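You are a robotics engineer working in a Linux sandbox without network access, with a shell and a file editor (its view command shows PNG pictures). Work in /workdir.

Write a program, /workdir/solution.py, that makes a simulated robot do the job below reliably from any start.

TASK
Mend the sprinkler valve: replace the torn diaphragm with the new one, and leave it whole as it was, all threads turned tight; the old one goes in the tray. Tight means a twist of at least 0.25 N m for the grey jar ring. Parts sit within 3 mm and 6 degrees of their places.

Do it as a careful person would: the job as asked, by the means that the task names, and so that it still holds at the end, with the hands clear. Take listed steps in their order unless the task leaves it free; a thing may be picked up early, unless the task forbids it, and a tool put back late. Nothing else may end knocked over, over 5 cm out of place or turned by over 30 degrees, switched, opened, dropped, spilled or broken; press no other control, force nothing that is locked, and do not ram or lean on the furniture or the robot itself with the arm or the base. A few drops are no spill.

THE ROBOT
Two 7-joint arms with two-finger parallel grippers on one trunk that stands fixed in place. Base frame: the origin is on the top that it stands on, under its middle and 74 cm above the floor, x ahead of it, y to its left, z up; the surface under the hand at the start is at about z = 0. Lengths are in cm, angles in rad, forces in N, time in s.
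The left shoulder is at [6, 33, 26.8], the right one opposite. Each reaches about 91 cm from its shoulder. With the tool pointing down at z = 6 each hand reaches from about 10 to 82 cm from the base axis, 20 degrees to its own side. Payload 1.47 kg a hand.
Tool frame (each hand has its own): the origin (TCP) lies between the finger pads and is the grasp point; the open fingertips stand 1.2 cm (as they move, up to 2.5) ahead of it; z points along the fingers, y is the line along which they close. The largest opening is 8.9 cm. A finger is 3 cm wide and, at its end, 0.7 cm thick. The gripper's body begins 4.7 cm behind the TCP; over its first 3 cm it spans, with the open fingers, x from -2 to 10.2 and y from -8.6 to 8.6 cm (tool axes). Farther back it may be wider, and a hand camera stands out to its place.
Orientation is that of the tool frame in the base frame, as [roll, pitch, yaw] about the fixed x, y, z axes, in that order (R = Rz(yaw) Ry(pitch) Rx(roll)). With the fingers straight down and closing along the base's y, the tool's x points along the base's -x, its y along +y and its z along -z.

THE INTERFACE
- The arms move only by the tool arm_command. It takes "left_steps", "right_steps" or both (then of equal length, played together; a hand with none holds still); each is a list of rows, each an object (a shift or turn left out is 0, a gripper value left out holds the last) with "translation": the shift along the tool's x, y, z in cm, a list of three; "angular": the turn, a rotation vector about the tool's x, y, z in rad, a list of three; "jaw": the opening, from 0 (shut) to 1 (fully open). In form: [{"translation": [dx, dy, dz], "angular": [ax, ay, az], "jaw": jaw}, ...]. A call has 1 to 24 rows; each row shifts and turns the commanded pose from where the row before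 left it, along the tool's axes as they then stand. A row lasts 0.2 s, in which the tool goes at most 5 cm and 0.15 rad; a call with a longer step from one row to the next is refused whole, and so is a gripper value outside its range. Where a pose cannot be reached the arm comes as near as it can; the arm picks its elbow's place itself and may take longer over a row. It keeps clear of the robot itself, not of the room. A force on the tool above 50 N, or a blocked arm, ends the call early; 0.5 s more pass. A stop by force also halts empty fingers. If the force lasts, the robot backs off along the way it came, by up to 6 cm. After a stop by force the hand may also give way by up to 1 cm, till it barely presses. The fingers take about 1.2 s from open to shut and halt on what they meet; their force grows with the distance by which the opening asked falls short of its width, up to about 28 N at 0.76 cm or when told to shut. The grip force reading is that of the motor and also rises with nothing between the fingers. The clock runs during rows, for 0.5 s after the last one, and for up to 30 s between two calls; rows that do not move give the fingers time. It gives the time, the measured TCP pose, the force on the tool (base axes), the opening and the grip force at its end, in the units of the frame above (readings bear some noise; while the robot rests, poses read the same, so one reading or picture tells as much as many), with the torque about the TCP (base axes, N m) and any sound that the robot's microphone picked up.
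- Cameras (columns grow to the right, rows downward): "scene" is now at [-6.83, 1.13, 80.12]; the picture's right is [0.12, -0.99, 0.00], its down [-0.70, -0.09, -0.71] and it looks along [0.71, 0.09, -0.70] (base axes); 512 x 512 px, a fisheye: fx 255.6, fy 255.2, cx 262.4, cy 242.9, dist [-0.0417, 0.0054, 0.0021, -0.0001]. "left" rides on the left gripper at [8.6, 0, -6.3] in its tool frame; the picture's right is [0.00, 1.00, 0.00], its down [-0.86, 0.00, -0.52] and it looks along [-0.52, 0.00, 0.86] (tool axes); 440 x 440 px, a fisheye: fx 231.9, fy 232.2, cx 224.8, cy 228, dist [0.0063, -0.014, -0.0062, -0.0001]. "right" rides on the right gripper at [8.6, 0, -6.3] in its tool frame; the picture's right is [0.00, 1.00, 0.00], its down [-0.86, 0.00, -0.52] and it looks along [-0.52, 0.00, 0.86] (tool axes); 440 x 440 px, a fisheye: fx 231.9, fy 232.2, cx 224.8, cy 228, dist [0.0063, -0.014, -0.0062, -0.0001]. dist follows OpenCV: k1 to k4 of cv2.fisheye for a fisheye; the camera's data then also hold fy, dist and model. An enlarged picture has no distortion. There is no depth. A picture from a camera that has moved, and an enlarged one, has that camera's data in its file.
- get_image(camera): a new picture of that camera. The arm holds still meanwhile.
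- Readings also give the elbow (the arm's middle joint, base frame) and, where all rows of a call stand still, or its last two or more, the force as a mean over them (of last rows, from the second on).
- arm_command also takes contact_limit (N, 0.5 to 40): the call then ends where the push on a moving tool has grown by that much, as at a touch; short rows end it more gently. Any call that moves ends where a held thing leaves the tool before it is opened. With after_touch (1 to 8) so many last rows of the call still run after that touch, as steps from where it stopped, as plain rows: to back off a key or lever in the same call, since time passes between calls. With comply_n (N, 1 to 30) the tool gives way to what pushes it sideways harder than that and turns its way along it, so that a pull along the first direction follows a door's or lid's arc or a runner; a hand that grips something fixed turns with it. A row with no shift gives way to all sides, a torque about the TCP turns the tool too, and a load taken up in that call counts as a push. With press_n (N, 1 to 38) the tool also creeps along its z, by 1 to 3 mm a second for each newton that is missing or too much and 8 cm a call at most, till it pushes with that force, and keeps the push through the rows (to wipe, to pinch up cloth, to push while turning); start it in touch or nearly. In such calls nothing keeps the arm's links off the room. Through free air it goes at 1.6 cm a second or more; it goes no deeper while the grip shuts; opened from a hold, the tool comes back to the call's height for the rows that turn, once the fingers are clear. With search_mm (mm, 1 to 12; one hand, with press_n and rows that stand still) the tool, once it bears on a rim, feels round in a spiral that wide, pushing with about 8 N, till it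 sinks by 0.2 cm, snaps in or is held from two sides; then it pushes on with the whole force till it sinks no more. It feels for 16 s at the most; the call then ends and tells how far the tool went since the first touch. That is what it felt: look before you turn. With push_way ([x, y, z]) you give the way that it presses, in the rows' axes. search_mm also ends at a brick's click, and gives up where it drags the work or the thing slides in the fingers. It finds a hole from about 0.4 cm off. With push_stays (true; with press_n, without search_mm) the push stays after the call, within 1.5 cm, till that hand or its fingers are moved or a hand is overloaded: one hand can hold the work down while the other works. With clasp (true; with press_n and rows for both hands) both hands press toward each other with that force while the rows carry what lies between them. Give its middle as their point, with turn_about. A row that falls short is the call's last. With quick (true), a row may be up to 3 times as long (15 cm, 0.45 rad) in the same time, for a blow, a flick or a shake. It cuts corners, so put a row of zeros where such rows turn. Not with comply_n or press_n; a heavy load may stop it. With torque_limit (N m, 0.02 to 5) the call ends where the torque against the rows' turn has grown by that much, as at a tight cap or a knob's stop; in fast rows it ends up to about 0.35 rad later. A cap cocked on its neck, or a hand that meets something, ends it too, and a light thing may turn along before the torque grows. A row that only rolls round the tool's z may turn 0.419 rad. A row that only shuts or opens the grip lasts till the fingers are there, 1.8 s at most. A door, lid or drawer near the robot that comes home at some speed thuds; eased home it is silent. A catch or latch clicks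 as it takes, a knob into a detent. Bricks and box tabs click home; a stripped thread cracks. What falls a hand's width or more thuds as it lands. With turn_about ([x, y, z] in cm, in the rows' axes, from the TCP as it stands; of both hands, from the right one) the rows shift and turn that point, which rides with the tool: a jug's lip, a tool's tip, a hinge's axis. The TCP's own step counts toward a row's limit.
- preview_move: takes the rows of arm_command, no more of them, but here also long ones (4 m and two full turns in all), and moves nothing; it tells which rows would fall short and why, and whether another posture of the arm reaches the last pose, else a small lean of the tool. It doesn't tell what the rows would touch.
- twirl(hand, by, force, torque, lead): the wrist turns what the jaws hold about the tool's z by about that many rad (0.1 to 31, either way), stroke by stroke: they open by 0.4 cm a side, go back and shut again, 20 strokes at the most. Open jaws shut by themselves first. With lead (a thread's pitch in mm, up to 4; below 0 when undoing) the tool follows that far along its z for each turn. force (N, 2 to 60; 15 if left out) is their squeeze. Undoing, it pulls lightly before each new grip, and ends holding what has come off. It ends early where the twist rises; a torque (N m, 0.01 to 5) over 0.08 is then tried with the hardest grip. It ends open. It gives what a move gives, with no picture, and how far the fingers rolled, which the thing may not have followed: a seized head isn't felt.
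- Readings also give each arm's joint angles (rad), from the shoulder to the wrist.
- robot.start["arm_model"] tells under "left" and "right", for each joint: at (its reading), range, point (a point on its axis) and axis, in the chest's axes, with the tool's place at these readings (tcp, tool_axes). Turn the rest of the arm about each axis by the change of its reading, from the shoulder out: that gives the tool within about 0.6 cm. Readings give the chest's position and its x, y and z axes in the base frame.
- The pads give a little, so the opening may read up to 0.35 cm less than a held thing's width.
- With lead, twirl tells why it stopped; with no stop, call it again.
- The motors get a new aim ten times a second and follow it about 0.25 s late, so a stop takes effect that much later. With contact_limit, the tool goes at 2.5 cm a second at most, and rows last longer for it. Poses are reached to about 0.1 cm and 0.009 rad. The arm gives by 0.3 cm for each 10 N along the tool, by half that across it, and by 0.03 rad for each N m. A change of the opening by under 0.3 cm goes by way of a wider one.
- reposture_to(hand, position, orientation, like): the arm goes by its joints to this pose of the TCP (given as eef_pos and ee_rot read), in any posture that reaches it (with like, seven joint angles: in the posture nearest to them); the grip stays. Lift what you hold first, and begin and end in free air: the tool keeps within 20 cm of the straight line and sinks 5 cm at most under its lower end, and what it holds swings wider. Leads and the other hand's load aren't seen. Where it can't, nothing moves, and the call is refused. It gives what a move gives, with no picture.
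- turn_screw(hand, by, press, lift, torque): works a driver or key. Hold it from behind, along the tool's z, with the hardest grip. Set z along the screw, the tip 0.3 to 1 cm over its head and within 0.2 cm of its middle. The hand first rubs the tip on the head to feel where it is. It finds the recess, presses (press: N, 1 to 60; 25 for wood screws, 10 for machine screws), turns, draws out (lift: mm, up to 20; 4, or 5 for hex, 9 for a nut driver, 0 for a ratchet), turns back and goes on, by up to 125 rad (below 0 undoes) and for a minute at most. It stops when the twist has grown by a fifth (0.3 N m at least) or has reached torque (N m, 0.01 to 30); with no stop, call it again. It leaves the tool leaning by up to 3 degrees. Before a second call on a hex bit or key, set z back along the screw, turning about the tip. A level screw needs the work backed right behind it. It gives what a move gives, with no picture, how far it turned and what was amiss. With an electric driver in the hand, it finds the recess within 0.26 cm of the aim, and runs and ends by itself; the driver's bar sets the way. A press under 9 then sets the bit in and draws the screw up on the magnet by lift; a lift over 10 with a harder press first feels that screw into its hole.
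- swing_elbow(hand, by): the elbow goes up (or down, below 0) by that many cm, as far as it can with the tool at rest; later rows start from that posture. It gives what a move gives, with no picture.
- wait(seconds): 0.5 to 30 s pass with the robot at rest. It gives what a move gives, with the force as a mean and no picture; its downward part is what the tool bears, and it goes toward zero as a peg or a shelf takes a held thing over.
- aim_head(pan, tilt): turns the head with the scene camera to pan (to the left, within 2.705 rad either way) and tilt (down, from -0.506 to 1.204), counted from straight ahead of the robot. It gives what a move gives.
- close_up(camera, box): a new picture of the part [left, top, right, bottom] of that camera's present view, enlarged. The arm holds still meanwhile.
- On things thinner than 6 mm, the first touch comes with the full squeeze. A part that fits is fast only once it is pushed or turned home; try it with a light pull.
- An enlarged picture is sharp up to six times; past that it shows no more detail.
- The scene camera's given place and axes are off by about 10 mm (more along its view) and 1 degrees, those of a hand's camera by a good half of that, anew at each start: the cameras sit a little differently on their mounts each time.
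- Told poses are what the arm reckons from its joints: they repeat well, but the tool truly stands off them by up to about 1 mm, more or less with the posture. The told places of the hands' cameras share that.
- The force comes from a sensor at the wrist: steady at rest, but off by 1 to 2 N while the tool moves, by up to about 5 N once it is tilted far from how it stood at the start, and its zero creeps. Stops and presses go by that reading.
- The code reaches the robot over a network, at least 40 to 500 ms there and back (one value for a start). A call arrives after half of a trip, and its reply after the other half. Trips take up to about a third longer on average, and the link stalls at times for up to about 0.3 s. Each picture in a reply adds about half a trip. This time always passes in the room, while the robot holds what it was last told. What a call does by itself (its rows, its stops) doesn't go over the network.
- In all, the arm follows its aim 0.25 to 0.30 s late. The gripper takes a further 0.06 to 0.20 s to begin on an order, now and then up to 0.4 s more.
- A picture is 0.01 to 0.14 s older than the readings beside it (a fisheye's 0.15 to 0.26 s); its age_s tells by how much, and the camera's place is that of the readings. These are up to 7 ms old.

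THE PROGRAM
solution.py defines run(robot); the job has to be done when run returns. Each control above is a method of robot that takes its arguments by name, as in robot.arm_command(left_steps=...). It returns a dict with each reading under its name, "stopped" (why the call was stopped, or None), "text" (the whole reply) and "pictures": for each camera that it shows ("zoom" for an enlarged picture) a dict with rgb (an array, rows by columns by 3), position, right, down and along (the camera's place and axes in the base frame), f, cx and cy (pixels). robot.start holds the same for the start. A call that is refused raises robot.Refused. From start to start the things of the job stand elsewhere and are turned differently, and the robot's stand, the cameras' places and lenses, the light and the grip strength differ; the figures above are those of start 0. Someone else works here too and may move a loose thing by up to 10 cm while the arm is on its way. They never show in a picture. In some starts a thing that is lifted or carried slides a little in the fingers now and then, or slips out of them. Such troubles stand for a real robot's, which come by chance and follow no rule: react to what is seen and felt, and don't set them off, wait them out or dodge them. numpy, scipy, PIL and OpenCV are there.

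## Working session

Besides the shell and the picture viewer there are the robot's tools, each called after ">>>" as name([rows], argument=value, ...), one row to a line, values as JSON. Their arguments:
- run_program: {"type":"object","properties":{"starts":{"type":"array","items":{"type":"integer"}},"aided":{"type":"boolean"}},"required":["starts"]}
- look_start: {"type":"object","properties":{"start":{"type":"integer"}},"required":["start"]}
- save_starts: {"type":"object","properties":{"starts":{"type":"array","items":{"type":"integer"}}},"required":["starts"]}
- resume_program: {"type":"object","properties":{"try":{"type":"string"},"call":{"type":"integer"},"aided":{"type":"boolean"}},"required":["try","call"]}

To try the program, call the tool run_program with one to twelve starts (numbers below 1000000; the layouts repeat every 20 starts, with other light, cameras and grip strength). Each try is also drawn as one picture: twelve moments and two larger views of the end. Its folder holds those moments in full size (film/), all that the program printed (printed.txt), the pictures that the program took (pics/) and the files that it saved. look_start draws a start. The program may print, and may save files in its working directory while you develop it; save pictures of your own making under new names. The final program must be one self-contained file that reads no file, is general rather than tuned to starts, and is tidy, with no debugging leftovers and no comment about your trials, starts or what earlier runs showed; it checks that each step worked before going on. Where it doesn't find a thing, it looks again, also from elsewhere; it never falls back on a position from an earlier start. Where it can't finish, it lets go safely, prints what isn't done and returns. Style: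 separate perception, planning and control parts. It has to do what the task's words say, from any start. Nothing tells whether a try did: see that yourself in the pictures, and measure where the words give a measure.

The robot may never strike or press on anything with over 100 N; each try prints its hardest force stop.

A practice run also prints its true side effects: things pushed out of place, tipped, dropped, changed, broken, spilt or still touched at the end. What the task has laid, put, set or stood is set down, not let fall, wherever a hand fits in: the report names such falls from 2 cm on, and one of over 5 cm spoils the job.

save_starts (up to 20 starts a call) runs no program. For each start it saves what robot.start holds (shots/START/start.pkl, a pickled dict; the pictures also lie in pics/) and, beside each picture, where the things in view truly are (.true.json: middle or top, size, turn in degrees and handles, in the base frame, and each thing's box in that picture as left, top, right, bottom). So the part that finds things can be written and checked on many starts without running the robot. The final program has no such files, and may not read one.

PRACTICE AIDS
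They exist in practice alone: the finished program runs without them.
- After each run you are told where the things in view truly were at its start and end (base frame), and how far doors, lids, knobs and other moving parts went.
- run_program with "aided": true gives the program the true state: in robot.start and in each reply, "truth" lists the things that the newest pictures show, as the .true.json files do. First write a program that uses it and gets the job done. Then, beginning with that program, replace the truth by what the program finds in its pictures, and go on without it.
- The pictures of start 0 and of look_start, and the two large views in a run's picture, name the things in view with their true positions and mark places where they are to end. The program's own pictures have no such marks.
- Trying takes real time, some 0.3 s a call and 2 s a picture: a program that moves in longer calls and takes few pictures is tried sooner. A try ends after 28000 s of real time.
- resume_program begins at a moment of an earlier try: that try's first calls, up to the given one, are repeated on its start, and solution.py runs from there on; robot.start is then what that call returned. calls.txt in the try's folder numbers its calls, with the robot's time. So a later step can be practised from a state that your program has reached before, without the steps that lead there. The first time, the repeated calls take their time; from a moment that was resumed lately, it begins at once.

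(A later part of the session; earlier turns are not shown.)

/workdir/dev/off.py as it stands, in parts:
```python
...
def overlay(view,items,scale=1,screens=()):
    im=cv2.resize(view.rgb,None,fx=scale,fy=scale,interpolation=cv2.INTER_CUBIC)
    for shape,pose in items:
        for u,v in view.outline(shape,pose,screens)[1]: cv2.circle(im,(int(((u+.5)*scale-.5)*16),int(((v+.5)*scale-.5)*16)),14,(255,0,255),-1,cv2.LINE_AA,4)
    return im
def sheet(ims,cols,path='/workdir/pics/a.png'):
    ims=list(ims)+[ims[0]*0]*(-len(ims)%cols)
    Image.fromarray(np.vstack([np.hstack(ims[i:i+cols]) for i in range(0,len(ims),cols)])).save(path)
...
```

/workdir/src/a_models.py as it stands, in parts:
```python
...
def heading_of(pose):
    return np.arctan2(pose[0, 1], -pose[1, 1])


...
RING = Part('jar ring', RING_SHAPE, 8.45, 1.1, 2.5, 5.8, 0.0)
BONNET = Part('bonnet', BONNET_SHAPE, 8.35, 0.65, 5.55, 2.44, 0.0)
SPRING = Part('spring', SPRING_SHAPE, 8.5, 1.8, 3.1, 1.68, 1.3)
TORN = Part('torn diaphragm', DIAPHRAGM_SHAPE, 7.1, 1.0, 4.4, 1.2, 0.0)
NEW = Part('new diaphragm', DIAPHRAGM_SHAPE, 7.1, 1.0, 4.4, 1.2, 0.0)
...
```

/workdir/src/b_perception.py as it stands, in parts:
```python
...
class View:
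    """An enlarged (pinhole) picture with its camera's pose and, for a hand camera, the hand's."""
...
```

```bash
cd /workdir && cat src/e_job.py src/z_debug.py dev/build.sh dev/off.py
```

```text
# ======================================================================================
# The job
# ======================================================================================

SEEN = {RING: 0.5, BONNET: 0.55, SPRING: 0.42, TORN: 0.55, NEW: 0.55}     # the least support for a sighting
HELD = np.array([0.5, 0.5, 0.5, 0.15, 0.15, 1.0])
STROKE = 3.0
TIGHT = 0.45        # N m
ATTEMPTS = 6


def opening_for(part):
    return min(MAX_GAP, part.width + 1.6)


class Job:
    def __init__(self, robot):
        self.link = Link(robot)
        self.link.settle()
        self.arms = [Arm(self.link, 'left'), Arm(self.link, 'right')]
        self.table = None

    # ---- getting about ----------------------------------------------------------------

    def rest(self, arm):
        """Takes an arm up and out to its own side."""
        height = max(36.0, arm.aim[2, 3])
        arm.move(at_height(arm.aim, height))
        arm.move(frame([40, arm.sign * 54, height], downward(arm.sign * 0.55)))

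    def travel(self, tools, rise=0.0, tries=8):
        """Goes to `rise` over the first of the tool poses that is in reach and gives that pose, else None."""
        arm = self.arm
        obstacles = self.table.obstacles()
        remaining = list(tools)
        for _ in range(min(tries, len(remaining))):
            tool = remaining.pop(0)
            for detour in (False, True)[:1 + (min(tool[0, 3], arm.aim[0, 3]) < 18)]:
                route = plan_route(obstacles, arm.side, arm.aim, shifted(tool, z=rise), arm.body(), detour)
                if arm.can_follow([*route, tool]):
                    for stop in route:
                        arm.move(stop)
                    return tool
            remaining.sort(key=lambda other: abs(wrap(heading_of(other) - heading_of(tool))) < 0.4)
        return None

    def hover(self, place, height):
        """Goes over a place with the tool at that height; tells whether it could."""
        ahead = outward(self.arm.side, place)
        return self.travel([frame([*place[:2, 3], height], downward(ahead + twist))
                            for twist in (0, 1, -1, 2, -2)]) is not None

    def use(self, arm):
        """Changes to an arm, and calibrates its camera if that has not been done."""
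        if arm is not self.arm:
            self.rest(self.arm)
            self.arm = arm
        if arm.valve is None:
            self.calibrate()

    def other_arm(self):
        return self.arms[self.arm is self.arms[0]]

    # ---- looking ----------------------------------------------------------------------

    def head_view(self, point, radius):
        camera = camera_pose(self.link.robot.get_image(camera='scene')['pictures']['scene'])
        picture = self.link.close_up('scene', transform(inverse(camera), point), radius)
        return View(picture, camera_pose(picture))

    def survey(self):
        """Finds the valve, the tray and the new diaphragm with the head camera and maps the table."""
        for arm in self.arms:
            self.rest(arm)
        for pan, tilt in ((0, 1.19), (0.4, 1.0), (-0.4, 1.0)):
            self.link.act('aim_head', pan=pan, tilt=tilt)
            wide = self.head_view([27, 0, 0], 50)
            board = find_board(wide, Table.POINTS)
            self.table = Table(board.pose, None)
            shape = self.table.stack(ring_foot=RING_HOME)
            valve = locate(self.head_view(board.pose[:3, 3] + [0, 0, 10], 8), shape, [board.pose], 3, FREE * 0.3)
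            if board.support > 0.25 and valve.support > 0.35:
                break
        else:
            raise Trouble('the valve was not found')
        self.table.board = frame([*valve.pose[:2, 3], 0], board.pose[:3, :3])
        self.table.clutter += 20 * (Table.POINTS[..., 0] > board.pose[0, 3] + 14)
        self.use(self.arm)
        wide.camera = shifted(wide.camera, *(self.arm.valve - valve.pose)[:3, 3])
        self.table.board = frame(self.arm.valve[:3, 3], board.pose[:3, :3])
        self.table.board = refine(wide, Plate(*BOARD), self.table.board, [1e-4] * 5 + [0.1]).pose
        tray = find_tray(wide, Table.POINTS)
        self.table.tray = tray.pose if tray.support > 0.4 else None
        self.table.survey(wide)
        blue = blobs(Table.POINTS, wide.colours(Table.POINTS + [0, 0, 1.6])['blue'], 1, 16)
        blue = [pose for pose in blue if not self.table.on_card(pose)]
        if blue:
            self.table.loose[NEW] = min(blue, key=lambda pose: apart(pose, self.table.board))
            self.table.survey(wide)

    def calibrate(self):
        """Looks at the valve from several sides to learn its place and the hand camera's."""
        arm = self.arm
        shape = self.table.stack(ring_foot=RING_HOME)
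        calibration = Calibration(shape, frame(self.table.board[:3, 3]))
        arm.set_gap(MAX_GAP)
        poses = [(0, 12, 0), (0, 4, -1.9), (0, 4, 1.9), (5, 5, 0), (0, 2, 0), (0, 7, 1), (-4, 5, -1), (0, 9, -0.5)]
        for aside, rise, twist in poses:
            valve = calibration.valve()
            axes = downward(outward(arm.side, valve) + twist)
            if not calibration.views:
                rise = max(rise, 9)
            if self.travel([frame(valve[:3, 3] + [0, 0, shape.height + rise] + aside * axes[:, 1], axes)]) is None:
                continue
            doubt = 2.0 if calibration.views else 4.5
            calibration.add(arm.look(valve[:3, 3] + [0, 0, shape.height - 3], 3.2 + 0.8 * doubt), doubt)
            arm.mount = calibration.mount()
            self.table.board = frame(calibration.valve()[:3, 3], self.table.board[:3, :3])
            if len(calibration.views) >= 5 and np.median(calibration.finish()) > 0.5:
                arm.mount, arm.valve = calibration.mount(), calibration.valve()
                return
        raise Trouble(f'the {arm.side} camera could not be calibrated on the valve')

    def screens(self, part):
        return [(self.table.stack(without=part), self.arm.valve)]

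    def seat_of(self, part):
        return shifted(self.arm.valve, z=part.seat)

    def sight(self, part, guess, reach, spread=LEVEL):
        """Looks for a part near a pose with the hand camera; gives its pose or None."""
        radius = max(part.shape.radius, part.shape.height / 2) + reach + 0.5
        view = self.arm.look(transform(guess, [0, 0, part.shape.height / 2]), radius)
        found = locate(view, part.shape, [guess], reach, spread, self.screens(part))
        right_colour = part not in (NEW, TORN) or (blue_share(view, found.pose) > 0.3) == (part is NEW)
        return found.pose if found.support > SEEN[part] and right_colour else None

    def vantage_points(self, first):
        """Goes over a place and then over the rest of the table, giving a wide view from each."""
        spots = [frame([x, y, 0]) for x in (14, 34) for y in (-18, 0, 18)]
        for spot in [first] + sorted(spots, key=lambda spot: apart(spot, first)):
            reachable = frame([max(spot[0, 3], 17), spot[1, 3], 0])
            if self.hover(reachable, 24):
                yield spot, self.arm.look(spot[:3, 3], 19)

    def search(self, part):
        """Finds a loose part that is not where it was expected."""
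        last = self.table.loose.pop(part, self.table.board)
        for spot, view in self.vantage_points(last):
            points = patch_around(spot, 16, 0.2)
            odd = self.table.unexplained(view, points, view.colours(points), 0.5) & ~view.screened(points)
            for blob in sorted(blobs(points, ndimage.binary_closing(odd, iterations=2), 0.6, 70),
                               key=lambda blob: apart(blob, last))[:6]:
                pose = self.sight(part, blob, 3)
                if pose is not None:
                    self.table.loose[part] = pose
                    return
        raise Trouble(f'the {part.name} was not found')

    def find_tray(self):
        first = self.table.board if self.table.tray is None else self.table.tray
        for spot, view in self.vantage_points(first):
            points = patch_around(spot, 20, 0.4)
            held = [] if self.arm.part is None else [(self.arm.part.shape, view.tool @ self.arm.grip)]
            tray = find_tray(view, points, view.screened(points, held))
            if tray.support > 0.6:
                self.table.tray = tray.pose
                return
        raise Trouble('the tray was not found')

    def check_grip(self):
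        """Measures anew how the held part sits in the fingers."""
        arm = self.arm
        self.link.settle()
        pose = self.sight(arm.part, arm.pose @ arm.grip, 1.0, HELD)
        if pose is not None:
            arm.grip = inverse(arm.pose) @ pose

    # ---- handling ---------------------------------------------------------------------

    def take_from_valve(self, part):
        arm = self.arm
        arm.set_gap(opening_for(part))
        seat = self.seat_of(part)
        tool = self.travel([tool_for(seat, outward(arm.side, seat) + twist, plain_grip(part))
                            for twist in (0, 1, -1)], rise=4)
        if tool is None or arm.feel(tool, 6, 0.4):
            raise Trouble(f'the fingers did not get down to the {part.name}')
        self.grasp(part, seat)
        self.table.inside.remove(part)
        self.lift_out()

    def grasp(self, part, pose):
        arm = self.arm
        arm.set_gap(part.squeeze)
        if abs(arm.gap - part.width) > 0.25:
            arm.set_gap(opening_for(part))
            raise Trouble(f'the fingers did not get hold of the {part.name}')
        seen = self.sight(part, pose, 0.5)
        arm.part, arm.grip = part, inverse(arm.pose) @ (pose if seen is None else seen)

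    def lift_out(self):
        """Draws the held part straight up till it is clear of the valve."""
        arm = self.arm
        rise = self.table.stack().height + 1.0 - (arm.aim @ arm.grip)[2, 3]
        if arm.feel(shifted(arm.aim, z=rise), 8, 0.4):
            raise Trouble(f'the {arm.part.name} caught on the valve')

    def pick_up(self, part):
        """Takes a loose part from the table with the arm that reaches it."""
        for _ in range(ATTEMPTS):
            if part not in self.table.loose:
                self.search(part)
            arm, pose = self.arm, self.table.loose[part]
            arm.set_gap(opening_for(part))
            tools = rank_tools(self.table.obstacles(without=part), arm.side, pose, plain_grip(part),
                               opening_for(part), part.shape.height)
            tool = self.travel(tools, rise=6)
            if tool is None:
                self.use(self.other_arm())
                continue
            seen = self.sight(part, pose, 2.0)
            if seen is None:
                self.search(part)
                continue
            self.table.loose[part] = seen
            if apart(seen, pose) > 0.8:
                continue
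            tool = shifted(tool, *(seen - pose)[:3, 3])
            arm.move(at_height(tool, arm.aim[2, 3]))
            blocked = arm.feel(tool, 5, 0.4)
            pose = None if blocked else self.sight(part, seen, 1.0)
            if pose is not None and apart(pose, seen) < 0.35:
                self.grasp(part, pose)
                del self.table.loose[part]
                return
            arm.move(shifted(tool, z=6))
        raise Trouble(f'the {part.name} could not be picked up')

    def set_down(self, place):
        """Stands the held part on a place; tells whether it could get there and met the surface."""
        arm, part = self.arm, self.arm.part
        tools = rank_tools(self.table.obstacles(), arm.side, place, arm.grip, opening_for(part), part.shape.height)
        tool = self.travel(tools, rise=6.5, tries=4)
        if tool is None:
            return False
        self.check_grip()
        tool = tool_for(place, heading_of(tool), arm.grip)
        arm.move(shifted(tool, z=6.5))
        if not arm.feel(shifted(tool, z=1.0), 5, 0.4):
            touched = arm.feel(shifted(tool, z=-0.8), 2.5)
            if touched and arm.pose[2, 3] < tool[2, 3] + 0.3:
                pose = frame([*(arm.pose @ arm.grip)[:2, 3], place[2, 3]])
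                arm.release(opening_for(part))
                arm.move(shifted(arm.aim, z=5))
                seen = self.sight(part, pose, 1.0)
                self.table.loose[part] = pose if seen is None else seen
                return True
        arm.move(shifted(tool, z=6.5))
        return False

    def park(self):
        part = self.arm.part
        for _, spot in zip(range(10), self.table.parking_spots(part, self.arm.side)):
            if self.set_down(spot):
                return
        raise Trouble(f'no place was found for the {part.name}')

    def put_in_tray(self):
        for _ in range(3):
            self.find_tray()
            if self.set_down(frame([*self.table.tray[:2, 3], TRAY_FLOOR])):
                return
        raise Trouble('the tray could not be reached')

    def insert(self):
        """Lowers the held part onto its seat in the valve."""
        arm, part = self.arm, self.arm.part
        seat = self.seat_of(part)
        clear = self.table.stack().height + 1.8 - part.seat
        ahead = outward(arm.side, seat)
        tool = self.travel([tool_for(seat, ahead + twist, arm.grip) for twist in (0, 1, -1)], rise=clear)
        if tool is None:
            raise Trouble('the valve is out of reach')
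        heading = heading_of(tool)
        self.check_grip()
        arm.move(shifted(tool_for(seat, heading, arm.grip), z=clear))

        def seated():
            return (arm.pose @ arm.grip)[2, 3] < part.seat + 0.25

        for attempt in range(4):
            arm.feel(shifted(tool_for(seat, heading, arm.grip), z=part.entry + 0.5), 4, 0.4)
            self.check_grip()
            arm.move(shifted(tool_for(seat, heading, arm.grip), z=part.entry + 0.5))
            arm.line_up(seat)
            arm.feel(shifted(arm.aim, z=-part.entry - 0.7), 2.5)
            if not seated():
                arm.press(6, **({'comply_n': 1} if attempt < 2 else {'search_mm': 3}))
            if seated():
                return
            arm.move(shifted(arm.aim, z=part.entry + 0.5 + part.seat - (arm.aim @ arm.grip)[2, 3]))
        raise Trouble(f'the {part.name} did not go in')

    def is_seated(self, part, foot):
        pose = self.sight(part, shifted(self.arm.valve, z=foot), 0.5, FREE)
        return pose is not None and abs(pose[2, 3] - foot) < 0.3 and lean_of(pose) < 0.08

    def install(self, part):
        self.pick_up(part)
        self.insert()
        self.arm.release(opening_for(part))
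        self.table.inside.append(part)
        self.arm.move(shifted(self.arm.aim, z=4))
        if not self.is_seated(part, part.seat):
            raise Trouble(f'the {part.name} is not seated')

    # ---- the ring's thread ------------------------------------------------------------

    def reach_ring(self, foot, twist):
        """Brings the open fingers round the ring, with the wrist turned by `twist`."""
        arm = self.arm
        arm.set_gap(opening_for(RING))
        tool = tool_for(shifted(arm.valve, z=foot), outward(arm.side, arm.valve) + twist, plain_grip(RING))
        if apart(arm.aim, tool) < 0.6 and abs(arm.aim[2, 3] - tool[2, 3]) < 1.2:
            arm.move(at_height(tool_for(arm.valve, heading_of(arm.aim), plain_grip(RING)), tool[2, 3]))
            arm.roll(wrap(heading_of(arm.aim) - outward(arm.side, arm.valve)) - twist)
        elif self.travel([tool], rise=6) is None or arm.feel(tool, 6, 0.4):
            raise Trouble('the fingers did not get down to the ring')

    def unscrew_ring(self):
        arm, foot = self.arm, RING_HOME
        for _ in range(16):
            self.reach_ring(foot, -STROKE / 2)
            arm.set_gap(RING.squeeze)
            if abs(arm.gap - RING.width) > 0.3:
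                raise Trouble('the fingers did not get hold of the ring')
            arm.roll(-STROKE, rate=0.3, lead=PITCH)
            foot = min(RING.seat, foot + PITCH * STROKE / (2 * np.pi))
            if not arm.feel(shifted(arm.aim, z=0.6), 5):
                arm.part, arm.grip = RING, plain_grip(RING)
                self.table.inside.remove(RING)
                self.lift_out()
                return
        raise Trouble('the ring did not come off')

    def screw_ring(self):
        arm, foot = self.arm, RING.seat
        for _ in range(12):
            self.reach_ring(foot, STROKE / 2)
            arm.set_gap(RING.squeeze)
            if arm.roll(STROKE, rate=0.3, lead=PITCH, torque_limit=0.12):
                break
            foot = max(RING_HOME, foot - PITCH * STROKE / (2 * np.pi))
        self.reach_ring(RING_HOME, STROKE / 2)
        reply = self.link.act('twirl', hand=arm.side, by=4, force=30, torque=TIGHT, lead=10 * PITCH)
        arm.aim = arm.pose
        arm.set_gap(opening_for(RING))
        arm.move(shifted(arm.aim, z=6))
        if 'rose to the torque' not in reply['text'] or not self.is_seated(RING, RING_HOME):
            raise Trouble('the ring is not tight')

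    # ---- the steps --------------------------------------------------------------------

    def steps(self):
        def remove(part):
            self.unscrew_ring() if part is RING else self.take_from_valve(part)
            self.put_in_tray() if part is TORN else self.park()

        yield 'find the valve', self.survey
        for part in (RING, BONNET, SPRING, TORN):
            yield f'take out the {part.name}', lambda part=part: remove(part)
        for part in (NEW, SPRING, BONNET, RING):
            yield f'put in the {part.name}', lambda part=part: self.install(part)
        yield 'tighten the ring', self.screw_ring

    def finish(self):
        self.rest(self.arm)


def run(robot):
    job = Job(robot)
    steps = list(job.steps())
    try:
        while steps:
            steps[0][1]()
            print('done:', steps.pop(0)[0])
    except Trouble as trouble:
        print(f'stopped: {trouble}; not done:', ', '.join(name for name, _ in steps))
        return
    job.finish()


# ---- debugging (development only)
import pickle, traceback
np.set_printoptions(suppress=True, precision=2, linewidth=200)
LOG = open('log.txt', 'w'); DATA = []; LAST = {}
def log(*a): print(*a, file=LOG, flush=True)
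def tr(name):
    for t in LAST.get('truth') or []:
        if name.split()[-1] in t['name'] and (name.split()[0] in t['name']): return f"TRUE {t['centre'][:2]} foot {t['foot_top_z'][0]} tilt {t['tilt']}"
    return ''
class Spy:
    def __init__(s, r): s.r = r; s.start = r.start; s.Refused = r.Refused; s.n = 0
    def __getattr__(s, name):
        f = getattr(s.r, name)
        def g(**k):
            s.n += 1; r = f(**k)
            if 'truth' in r: LAST['truth'] = r['truth']
            if name == 'preview_move' and 'fall short' in r['text']: log(f'  #{s.n} preview', r['text'][:130].replace('\n', ' '))
            if name in ('arm_command', 'twirl'):
                side = k.get('hand') or ('left' if 'left_steps' in k else 'right')
                known = ('stopped in', 'time_s', 'left_', 'right_', 'chest', 'head', 'left joints', 'right joints', 'stops so far')
                extra = [l[:200] for l in r['text'].split('\n') if not l.startswith(known)]
                opts = {a: b for a, b in k.items() if 'steps' not in a}
                if r['stopped'] or extra or 'press_n' in k:
                    log(f'  #{s.n} t{r["time_s"]} {side}', opts, r[side + '_eef_pos'], 'F', r[side + '_force'], 'gap', r[side + '_finger_gap'], (r['stopped'] or '').split('):')[-1][:(40 if 'as much as was asked' in (r['stopped'] or '') else 160)], *extra)
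            return r
        return g
_look = Arm.look
def look(self, point, radius):
    v = _look(self, point, radius); LAST['view'] = v
    return v
Arm.look = look
_locate = locate
def locate(view, shape, guesses, reach, spread=LEVEL, screens=()):
    s = _locate(view, shape, guesses, reach, spread, screens); LAST['found'] = s; LAST['guess'] = guesses[0]
    return s
_sight = Job.sight
def sight(self, part, guess, reach, spread=LEVEL):
    p = _sight(self, part, guess, reach, spread); s = LAST['found']; v = LAST['view']
    DATA.append(dict(n=self.link.robot.n, part=part.name, rgb=v.rgb, f=v.f, c=v.centre, camera=v.camera, tool=v.tool, gap=self.arm.gap, pose=s.pose, guess=guess, spread=spread, held=self.arm.part is not None, valve=self.arm.valve, inside=[q.name for q in self.table.inside], truth=LAST.get('truth')))
    f = refine(v, part.shape, s.pose, FREE, self.screens(part)) if spread is LEVEL else None
    log(f'  #{self.link.robot.n} sight {part.name}', 'OK' if p is not None else 'NO', round(s.support, 2), s.pose[:3, 3], 'd', (s.pose - guess)[:3, 3], 'lean', s.pose[:2, 2] * 57.3,
        *(['free', (f.pose - s.pose)[:3, 3], f.pose[:2, 2] * 57.3] if f else []), tr(part.name))
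    return p
Job.sight = sight
def spy(cls, name, after=None):
    f = getattr(cls, name)
    def g(self, *a, **k):
        log(f'#{self.link.robot.n} t{self.link.readings["time_s"]} {name}', *[x.name if isinstance(x, Part) else x[:3, 3] for x in a if isinstance(x, (Part, np.ndarray))])
        try: r = f(self, *a, **k)
        except Trouble as e: log('  !!', name, type(e).__name__, e); raise
        if after: log('   ', *after(self))
        return r
    setattr(cls, name, g)
for n_ in ('pick_up', 'set_down', 'insert', 'search', 'take_from_valve', 'unscrew_ring', 'screw_ring'): spy(Job, n_)
spy(Job, 'calibrate', lambda j: (j.arm.side, j.arm.valve[:3, 3], (inverse(NOMINAL_MOUNT) @ j.arm.mount)[:3, 3], 'offset', np.mean(j.arm.offsets, 0)))
spy(Job, 'find_tray', lambda j: (j.table.tray[:2, 3],))
spy(Job, 'survey', lambda j: ('yaw', np.degrees(np.arctan2(j.table.board[1, 0], j.table.board[0, 0])).round(1), 'tray', None if j.table.tray is None else j.table.tray[:2, 3], 'new', [p[:2, 3] for p in j.table.loose.values()], cv2.imwrite('map.png', np.dstack([j.table.obstacles().heights * 9 + 60 * (j.table.obstacles().heights > 0), j.table.bare * 90, 0 * j.table.bare]).clip(0, 255).astype(np.uint8)[::-1, ::-1])))
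spy(Arm, 'line_up', lambda a: ('err', (a.pose @ a.grip - a.valve)[:2, 3], 'z', (a.pose @ a.grip)[2, 3].round(2)))
_run = run
def run(robot):
    try: _run(Spy(robot))
    except Exception: log(traceback.format_exc()); raise
    finally: pickle.dump(DATA, open('data.pkl', 'wb'))
#!/bin/sh
cd /workdir; if [ "$1" = final ]; then cat src/[a-y]_*.py > solution.py; else cat src/[a-z]_*.py > solution.py; fi; python -m py_compile solution.py; wc -l solution.py
import sys,pickle,time,glob
src=''.join(open(f).read() for f in sorted(glob.glob('/workdir/src/[a-y]_*.py')))
exec(compile(src,'core','exec'))
from PIL import Image
np.set_printoptions(suppress=True,precision=3,linewidth=200)
def overlay(view,items,scale=1,screens=()):
    im=cv2.resize(view.rgb,None,fx=scale,fy=scale,interpolation=cv2.INTER_CUBIC)
    for shape,pose in items:
        for u,v in view.outline(shape,pose,screens)[1]: cv2.circle(im,(int(((u+.5)*scale-.5)*16),int(((v+.5)*scale-.5)*16)),14,(255,0,255),-1,cv2.LINE_AA,4)
    return im
def sheet(ims,cols,path='/workdir/pics/a.png'):
    ims=list(ims)+[ims[0]*0]*(-len(ims)%cols)
    Image.fromarray(np.vstack([np.hstack(ims[i:i+cols]) for i in range(0,len(ims),cols)])).save(path)
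def handviews(D,mount=NOMINAL_MOUNT):
    tools=[camera_pose(d['pic'])@inverse(NOMINAL_MOUNT) for d in D]
    off=np.mean([t[:3,3]-d['pose'][0] for t,d in zip(tools,D)],0)
    return [View(d['pic'],shifted(t,*-off)@mount,shifted(t,*-off),d['last'][d['side']+'_finger_gap']) for t,d in zip(tools,D)]
```

View /workdir/start0/pics/000_scene.png

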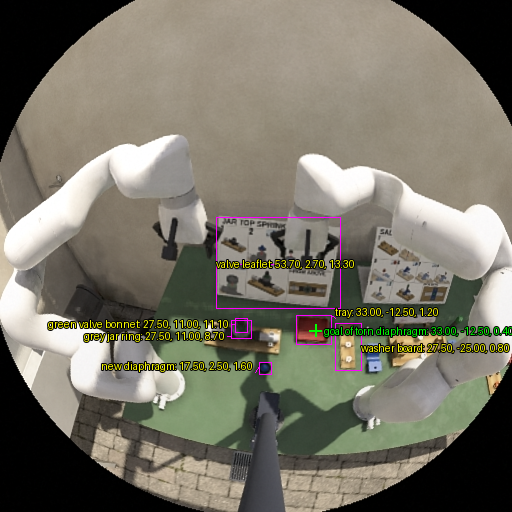

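```bash
cd /workdir && ls runs; ls runs/021_start2; cat runs/021_start2/log.txt | cut -c1-260 | tail -60; cat shots/0/pics/*scene*.true.json | head -c 3000
```

```text
002_start1
003_start0
004_start0
005_start0
006_start0
007_start0
008_start0
009_start0
010_start0
011_start0
012_start0
013_start1
013_start10
013_start11
013_start15
013_start16
013_start2
013_start4
013_start5
013_start7
013_start8
014_start0
015_start0
016_start0
017_start0
018_start0
019_start0
020_start0
021_start1
021_start11
021_start2
021_start4
021_start5
021_start8
calls.txt
data.pkl
film
film.png
log.txt
map.png
pics
printed.txt
solution.py
#1 t1.5 survey
#12 t19.9 calibrate
    left [27.64 15.94  0.  ] [ 0.03 -0.36  0.87] offset [ 0.15 -0.01  0.05]
    yaw 90.6 tray [17.  -6.5] new [array([8.3 , 6.59])] True
#39 t61.4 unscrew_ring
  #48 t80.5 left {'contact_limit': 5} [27.52, 16.03, 10.25] F [1.8, 3.0, -0.2] gap 5.75  the force on the tool changed by as muc
  #54 t92.0 left {'contact_limit': 5} [27.57, 16.07, 10.35] F [-0.2, 3.6, 1.3] gap 5.85  the force on the tool changed by as muc
  #60 t103.5 left {'contact_limit': 5} [27.64, 16.13, 10.51] F [0.3, 0.5, -0.6] gap 5.85  the force on the tool changed by as muc
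  #66 t115.2 left {'contact_limit': 5} [27.51, 16.0, 10.61] F [0.2, 0.1, 0.3] gap 5.75  the force on the tool changed by as muc
  #72 t127.0 left {'contact_limit': 5} [27.5, 16.01, 10.71] F [0.3, -0.3, 0.1] gap 5.85  the force on the tool changed by as muc
  #78 t138.5 left {'contact_limit': 5} [27.54, 16.05, 10.87] F [0.5, 2.8, 1.4] gap 5.85  the force on the tool changed by as muc
  #84 t150.6 left {'contact_limit': 5} [27.56, 16.11, 11.1] F [0.7, 0.8, -0.5] gap 5.75  the force on the tool changed by as muc
#91 t166.3 set_down [32.5 -5.   0. ]
  #97 sight jar ring OK 0.61 [32.38 -4.99  6.41] d [-0.02  0.01 -0.  ] lean [ 0.4  -0.61] TRUE [32.3, -4.9] foot 6.4 tilt 0
  #100 t182.5 left {'contact_limit': 2.5} [32.21, -4.99, 2.47] F [-0.4, 0.1, -0.1] gap 5.85  the force on the tool changed by as muc
  #104 sight jar ring OK 0.65 [32.4  -5.04 -0.  ] d [ 0.03 -0.03 -0.  ] lean [0. 0.] free [-0.06  0.04 -0.08] [ 0.71 -0.29] TRUE [32.3, -5.0] foot 0.0 tilt 0
#104 t186.9 take_from_valve bonnet
  #112 sight bonnet OK 0.9 [27.72 15.99  8.35] d [ 0.08  0.04 -0.  ] lean [ 0. -0.] free [-0.    0.01 -0.02] [-0.14 -0.06] TRUE [27.5, 16.1] foot 8.3 tilt 0
#113 t203.2 set_down [17.   7.5  0. ]
  #119 sight bonnet OK 0.87 [17.04  7.55  6.44] d [ 0.02 -0.02 -0.  ] lean [-0.01 -0.1 ] TRUE [16.9, 7.6] foot 6.4 tilt 0
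  #122 t217.9 left {'contact_limit': 2.5} [16.92, 7.57, 5.57] F [-0.4, 0.6, 0.2] gap 2.45  the force on the tool changed by as muc
  #126 sight bonnet OK 0.85 [17.07  7.56  0.  ] d [-0.03  0.04  0.  ] lean [-0.  0.] free [ 0.02 -0.02  0.04] [-0.19  0.01] TRUE [17.0, 7.6] foot 0.0 tilt 0
#126 t222.3 take_from_valve spring
  #134 sight spring OK 0.44 [27.64 15.98  8.5 ] d [-0.    0.04 -0.  ] lean [ 0. -0.] free [-0.01  0.06 -0.02] [ 0.15 -1.53] TRUE [27.5, 16.0] foot 8.5 tilt 0
#135 t237.4 set_down [35.  12.5  0. ]
  #141 sight spring OK 0.73 [35.11 12.68  6.35] d [ 0.2   0.07 -0.19] lean [-0.9   0.09] TRUE [34.8, 12.6] foot 6.5 tilt 0
  #144 t254.8 left {'contact_limit': 2.5} [34.77, 12.53, 3.05] F [-0.3, -0.3, 0.5] gap 1.67  the force on the tool changed by as muc
  #148 sight spring OK 0.64 [34.84 12.5  -0.  ] d [-0.17 -0.08 -0.  ] lean [-0.  0.] free [ 0.15  0.04 -0.18] [-0.88  0.14] TRUE [34.7, 12.6] foot 0.0 tilt 0
#148 t259.2 take_from_valve torn diaphragm
  #156 sight torn diaphragm NO 0.54 [27.62 16.03  7.1 ] d [-0.02  0.09  0.  ] lean [-0. -0.] free [ 0.04 -0.07  0.09] [ 0.78 -0.05] TRUE [27.5, 16.1] foot 7.1 tilt 0
#157 t276.4 find_tray
    [17.4 -6.5]
#162 t283.2 set_down [17.4 -6.5  0.4]
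  #167 sight torn diaphragm OK 0.65 [17.54 -6.42  7.08] d [0.05 0.07 0.06] lean [-0.91 -0.68] TRUE [17.4, -6.4] foot 7.0 tilt 0
  #170 t298.1 left {'contact_limit': 2.5} [17.28, -6.43, 4.76] F [-0.6, 0.3, 0.5] gap 1.19  the force on the tool changed by as muc
  #174 sight torn diaphragm OK 0.79 [17.39 -6.5   0.4 ] d [ 0.06 -0.01  0.  ] lean [-0.  0.] free [-0.   -0.02  0.03] [-0.2   0.15] TRUE [17.3, -6.5] foot 0.4 tilt 0
#174 t302.6 pick_up new diaphragm
  #180 sight new diaphragm NO 0.26 [9.86 7.38 0.  ] d [1.56 0.79 0.  ] lean [-0. -0.] free [-0.02 -0.03  0.06] [-0.52 -0.55] TRUE [8.5, 6.4] foot 0.0 tilt 0
#180 t309.2 search new diaphragm
  #186 sight new diaphragm OK 0.81 [ 8.61  6.31 -0.  ] d [ 0.38 -0.27 -0.  ] lean [-0. -0.] free [ 0.01  0.   -0.  ] [-0.25 -0.12] TRUE [8.5, 6.4] foot 0.0 tilt 0
  #192 sight new diaphragm NO 0.28 [ 9.17  7.88 -0.  ] d [0.56 1.57 0.  ] lean [-0. -0.] free [-0.05 -0.05  0.1 ] [ 0.22 -1.83] TRUE [8.5, 6.4] foot 0.0 tilt 0
#192 t323.9 search new diaphragm
  #198 sight new diaphragm OK 0.83 [ 8.62  6.32 -0.  ] d [ 0.36 -0.3  -0.  ] lean [-0. -0.] free [0.01 0.   0.  ] [-0.22 -0.09] TRUE [8.5, 6.4] foot 0.0 tilt 0
  #204 sight new diaphragm NO 0.3 [ 9.37  7.74 -0.  ] d [ 0.75  1.43 -0.  ] lean [-0. -0.] free [ 0.03  0.16 -0.15] [-0.78 -0.75] TRUE [8.5, 6.4] foot 0.0 tilt 0
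#204 t338.5 search new diaphragm
  #210 sight new diaphragm OK 0.81 [ 8.63  6.32 -0.  ] d [ 0.37 -0.3  -0.  ] lean [-0. -0.] free [ 0.    0.01 -0.01] [-0.23 -0.1 ] TRUE [8.5, 6.4] foot 0.0 tilt 0
  #216 sight new diaphragm NO 0.29 [ 9.21  7.73 -0.  ] d [0.58 1.41 0.  ] lean [-0. -0.] free [-0.11 -0.14  0.26] [ 1.02 -0.95] TRUE [8.5, 6.4] foot 0.0 tilt 0
#216 t353.2 search new diaphragm
  #222 sight new diaphragm OK 0.82 [8.62 6.29 0.  ] d [ 0.36 -0.3   0.  ] lean [-0. -0.] free [ 0.03 -0.01  0.05] [-0.26 -0.03] TRUE [8.5, 6.4] foot 0.0 tilt 0
  #228 sight new diaphragm NO 0.32 [9.15 7.87 0.  ] d [0.52 1.58 0.  ] lean [-0. -0.] free [-0.05 -0.09  0.17] [ 0.04 -0.92] TRUE [8.5, 6.4] foot 0.0 tilt 0
#228 t368.0 search new diaphragm
  #234 sight new diaphragm OK 0.84 [ 8.63  6.32 -0.  ] d [ 0.39 -0.28 -0.  ] lean [-0. -0.] free [0.01 0.   0.01] [-0.26 -0.11] TRUE [8.5, 6.4] foot 0.0 tilt 0
  #240 sight new diaphragm NO 0.32 [ 9.09  7.75 -0.  ] d [ 0.47  1.44 -0.  ] lean [-0. -0.] free [ 0.   -0.01  0.  ] [0.06 0.23] TRUE [8.5, 6.4] foot 0.0 tilt 0
#240 t382.7 search new diaphragm
  #246 sight new diaphragm OK 0.8 [ 8.61  6.31 -0.  ] d [ 0.36 -0.28 -0.  ] lean [-0. -0.] free [ 0.02 -0.    0.03] [-0.22 -0.11] TRUE [8.5, 6.4] foot 0.0 tilt 0
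  !! pick_up Trouble the new diaphragm could not be picked up
{"time_s": 0.0, "things": [{"name": "new diaphragm", "centre": [17.5, 2.5, 1.6], "size": [4.1, 4.1, 3.2], "yaw": 87.0, "tilt": 0, "foot_top_z": [0.0, 3.2], "box": [259, 362, 271, 374]}, {"name": "green valve bonnet", "centre": [27.5, 11.0, 11.1], "size": [4.8, 4.8, 5.7], "yaw": -90.0, "tilt": 0, "foot_top_z": [8.3, 14.0], "box": [235, 318, 247, 332]}, {"name": "grey jar ring", "centre": [27.5, 11.0, 8.7], "size": [5.9, 5.9, 2.0], "yaw": -90.0, "tilt": 0, "foot_top_z": [7.7, 9.7], "box": [231, 320, 251, 338]}, {"name": "scrap tray", "top": [33.0, -12.5, 0.4], "size": [10.4, 8.4], "yaw": -90.0}, {"name": "valve leaflet", "centre": [53.7, 2.7, 13.3], "size": [42.0, 19.3, 26.5], "yaw": -91.0, "tilt": 0, "foot_top_z": [0.0, 26.5], "box": [216, 217, 340, 308]}, {"name": "tray", "centre": [33.0, -12.5, 1.2], "size": [11.0, 9.0, 2.4], "yaw": -90.0, "tilt": 0, "foot_top_z": [0.0, 2.4], "box": [296, 315, 331, 344]}, {"name": "orange grommet", "centre": [33.0, -25.0, 1.9], "size": [2.2, 2.2, 2.1], "yaw": -90.0, "tilt": 0, "foot_top_z": [0.8, 2.9]}, {"name": "saddle washer", "centre": [27.5, -25.0, 1.7], "size": [2.0, 1.9, 0.2], "yaw": -90.0, "tilt": 0, "foot_top_z": [1.6, 1.8]}, {"name": "washer board", "centre": [27.5, -25.0, 0.8], "size": [5.2, 17.0, 1.6], "yaw": -90.0, "tilt": 0, "foot_top_z": [0.0, 1.6], "box": [335, 323, 361, 370]}, {"name": "saddle washer", "centre": [22.0, -25.0, 1.7], "size": [2.0, 1.9, 0.2], "yaw": -90.0, "tilt": 0, "foot_top_z": [1.6, 1.8]}, {"name": "saddle bolt", "centre": [33.5, -32.5, 1.5], "size": [1.3, 1.5, 3.1], "yaw": -90.0, "tilt": 0, "foot_top_z": [0.0, 3.1]}]}
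```

```bash
cd /workdir && cat > dev/t3.py <<'E'
exec(open('/workdir/dev/off.py').read())
def load(run): return pickle.load(open(f'/workdir/runs/{run}/data.pkl','rb'))
def view_of(d): return View(dict(rgb=d['rgb'],f=d['f'],cx=d['c'][0],cy=d['c'][1]),d['camera'],d['tool'],d['gap'])
PARTS={p.name:p for p in (RING,BONNET,SPRING,TORN,NEW)}
if __name__=='__main__':
    run=sys.argv[1]; ns=[int(a) for a in sys.argv[2:]]
    ims=[]
    for d in load(run):
        if d['n'] in ns:
            v=view_of(d); ims.append(cv2.resize(overlay(v,[(PARTS[d['part']].shape,d['pose'])]),(448,448)))
            print(d['n'],d['part'],d['tool'][:3,3],np.degrees(heading_of(d['tool'])),v.rgb.shape)
    sheet(ims,min(3,len(ims)))
E
python dev/t3.py 021_start2 180 186 192; tail -12 runs/021_start11/log.txt | cut -c1-250; tail -12 runs/021_start11/calls.txt | cut -c1-300
```

```text
180 new diaphragm [ 8.441  6.637 10.37 ] -114.01484309124419 (440, 440, 3)
186 new diaphragm [17.055  6.584 24.008] -67.79002586336841 (440, 440, 3)
192 new diaphragm [ 8.694  6.402 10.388] -113.27833720745015 (440, 440, 3)
#218 t290.6 insert
  #223 sight spring OK 0.59 [22.54  6.13 12.08] d [-0.03  0.02 -0.03] lean [ 0.81 -1.12] TRUE [22.5, 6.0] foot 12.1 tilt 0
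  #227 sight spring OK 0.6 [22.53  6.15 10.77] d [-0.04  0.08 -0.05] lean [-0.05 -0.33] TRUE [22.6, 6.0] foot 10.9 tilt 1
#228 t301.1 line_up [22.58  6.02  8.5 ]
    err [-0.06  0.07] z 10.84
  #239 t314.1 left {'contact_limit': 2.5} [22.42, 5.98, 13.13] F [0.2, -0.3, 0.2] gap 1.71  the force on the tool changed by as muc
  #240 t316.7 left {'press_n': 6, 'comply_n': 1} [22.47, 5.93, 11.49] F [-1.0, 2.5, 6.7] gap 1.71 
  #244 sight spring OK 0.67 [22.54  6.07  8.34] d [-0.05  0.05 -0.16] lean [ 0.38 -1.21] TRUE [22.6, 5.9] foot 8.5 tilt 0
#244 t320.4 pick_up bonnet
  #250 sight bonnet OK 0.83 [33.57 12.52  0.  ] d [0.02 0.01 0.  ] lean [-0.  0.] free [ 0.02 -0.04  0.08] [0.03 0.11] TRUE [33.5, 12.5] foot 0.0 tilt 0
  #254 sight bonnet OK 0.68 [33.59 12.53  0.  ] d [0.03 0.01 0.  ] lean [-0.  0.] free [ 0.03 -0.05  0.08] [-0.09  0.12] TRUE [33.5, 12.5] foot 0.0 tilt 0
  !! pick_up Trouble the fingers did not get hold of the bonnet
245 321.8 s arm_command
246 321.9 s preview_move
247 323.4 s arm_command
248 324.2 s arm_command
249 325.6 s wait
250 325.7 s close_up
251 326.6 s arm_command
252 330.4 s arm_command
253 331.8 s wait
254 331.9 s close_up
255 333.4 s arm_command
256 334.6 s arm_command
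```

View /workdir/pics/a.png

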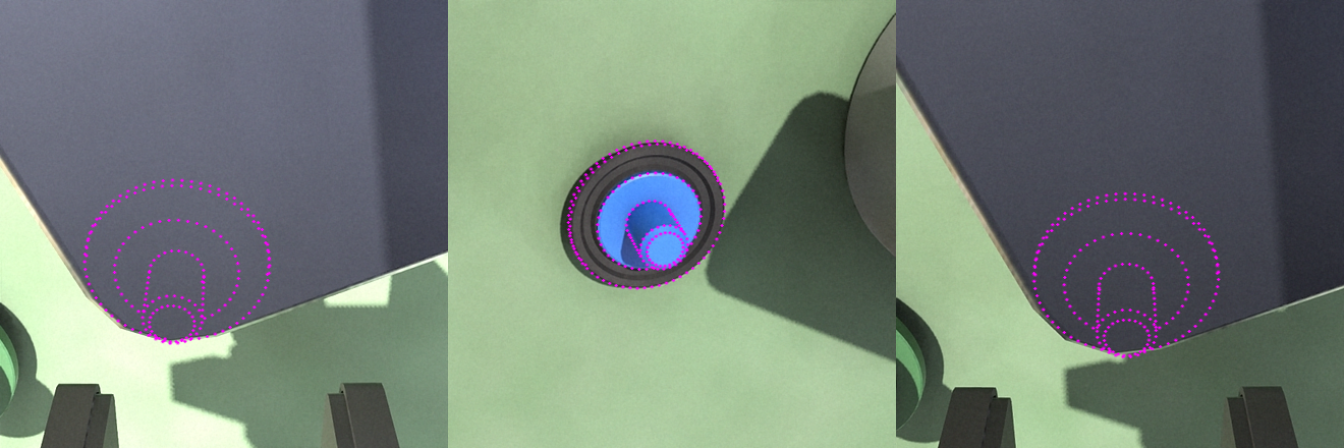

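```bash
cd /workdir && ls runs/021_start2/film runs/021_start2/pics | head -50; cat dev/mont.py
```

```text
runs/021_start2/film:
00_0s.png
01_21s.png
02_44s.png
03_69s.png
04_93s.png
05_111s.png
06_144s.png
07_171s.png
08_218s.png
09_270s.png
10_316s.png
11_391s.png

runs/021_start2/pics:
000_left.json
000_left.png
000_right.json
000_right.png
000_scene.json
000_scene.png
010_scene.json
010_scene.png
012_zoom.json
012_zoom.png
013_scene.json
013_scene.png
014_zoom.json
014_zoom.png
021_zoom.json
021_zoom.png
027_zoom.json
027_zoom.png
034_zoom.json
034_zoom.png
041_zoom.json
041_zoom.png
047_zoom.json
047_zoom.png
120_zoom.json
120_zoom.png
128_zoom.json
128_zoom.png
137_zoom.json
137_zoom.png
145_zoom.json
145_zoom.png
153_zoom.json
153_zoom.png
162_zoom.json
import sys
from PIL import Image, ImageDraw
out=sys.argv[1]; cols=int(sys.argv[2]); size=int(sys.argv[3]); files=sys.argv[4:]
rows=(len(files)+cols-1)//cols
im=Image.new('RGB',(cols*size,rows*size))
for k,f in enumerate(files):
    rot=f.endswith('@'); f=f.rstrip('@')
    a=Image.open(f).convert('RGB'); s=size/max(a.size); a=a.resize((int(a.size[0]*s),int(a.size[1]*s)),Image.LANCZOS)
    if rot: a=a.rotate(180)
    ImageDraw.Draw(a).text((3,3),'/'.join(f.split('/')[-3:]).replace('/pics',''),fill=(255,255,0))
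    im.paste(a,((k%cols)*size,(k//cols)*size))
im.save(out)
```

View /workdir/runs/021_start2/film.png

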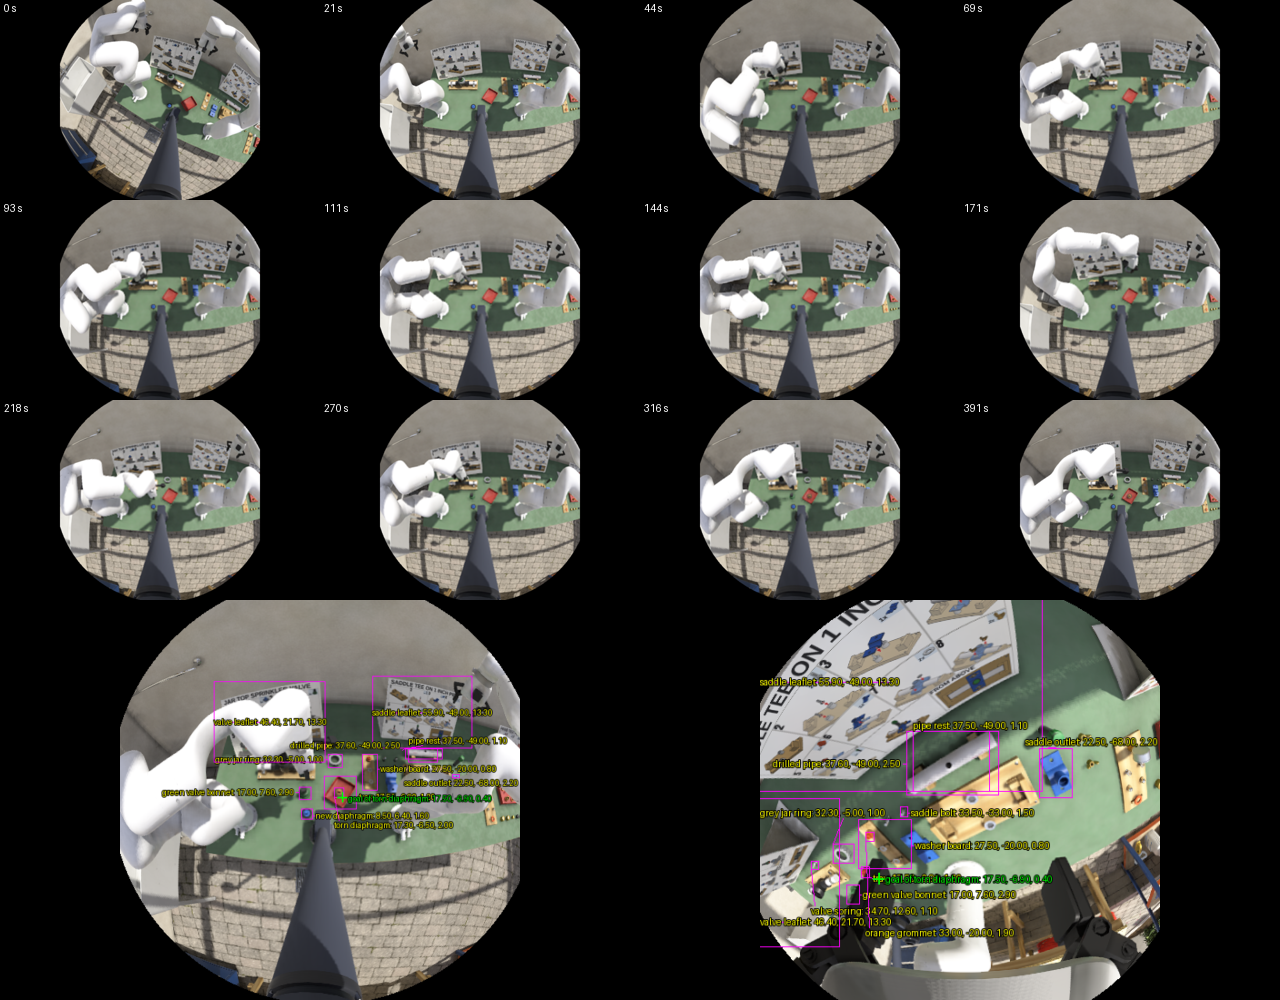

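```bash
cd /workdir && ls runs/021_start2/pics/*zoom.png | tr '\n' ' ' | sed 's#runs/021_start2/pics/##g'; python dev/mont.py pics/a.png 3 448 runs/021_start2/pics/012_zoom.png runs/021_start2/pics/20[0-9]_zoom.png runs/021_start2/pics/21[0-9]_zoom.png; ls runs/013_start2/pics | head -30
```

```text
012_zoom.png 014_zoom.png 021_zoom.png 027_zoom.png 034_zoom.png 041_zoom.png 047_zoom.png 120_zoom.png 128_zoom.png 137_zoom.png 145_zoom.png 153_zoom.png 162_zoom.png 170_zoom.png 178_zoom.png 187_zoom.png 193_zoom.png 199_zoom.png 207_zoom.png 213_zoom.png 219_zoom.png 220_zoom.png 226_zoom.png 231_zoom.png 232_zoom.png 239_zoom.png 244_zoom.png 245_zoom.png 252_zoom.png 257_zoom.png 258_zoom.png 264_zoom.png 270_zoom.png 271_zoom.png 277_zoom.png 282_zoom.png 283_zoom.png 000_left.json
000_left.png
000_right.json
000_right.png
000_scene.json
000_scene.png
011_zoom.json
011_zoom.png
016_zoom.json
016_zoom.png
020_zoom.json
020_zoom.png
025_zoom.json
025_zoom.png
029_zoom.json
029_zoom.png
033_zoom.json
033_zoom.png
```

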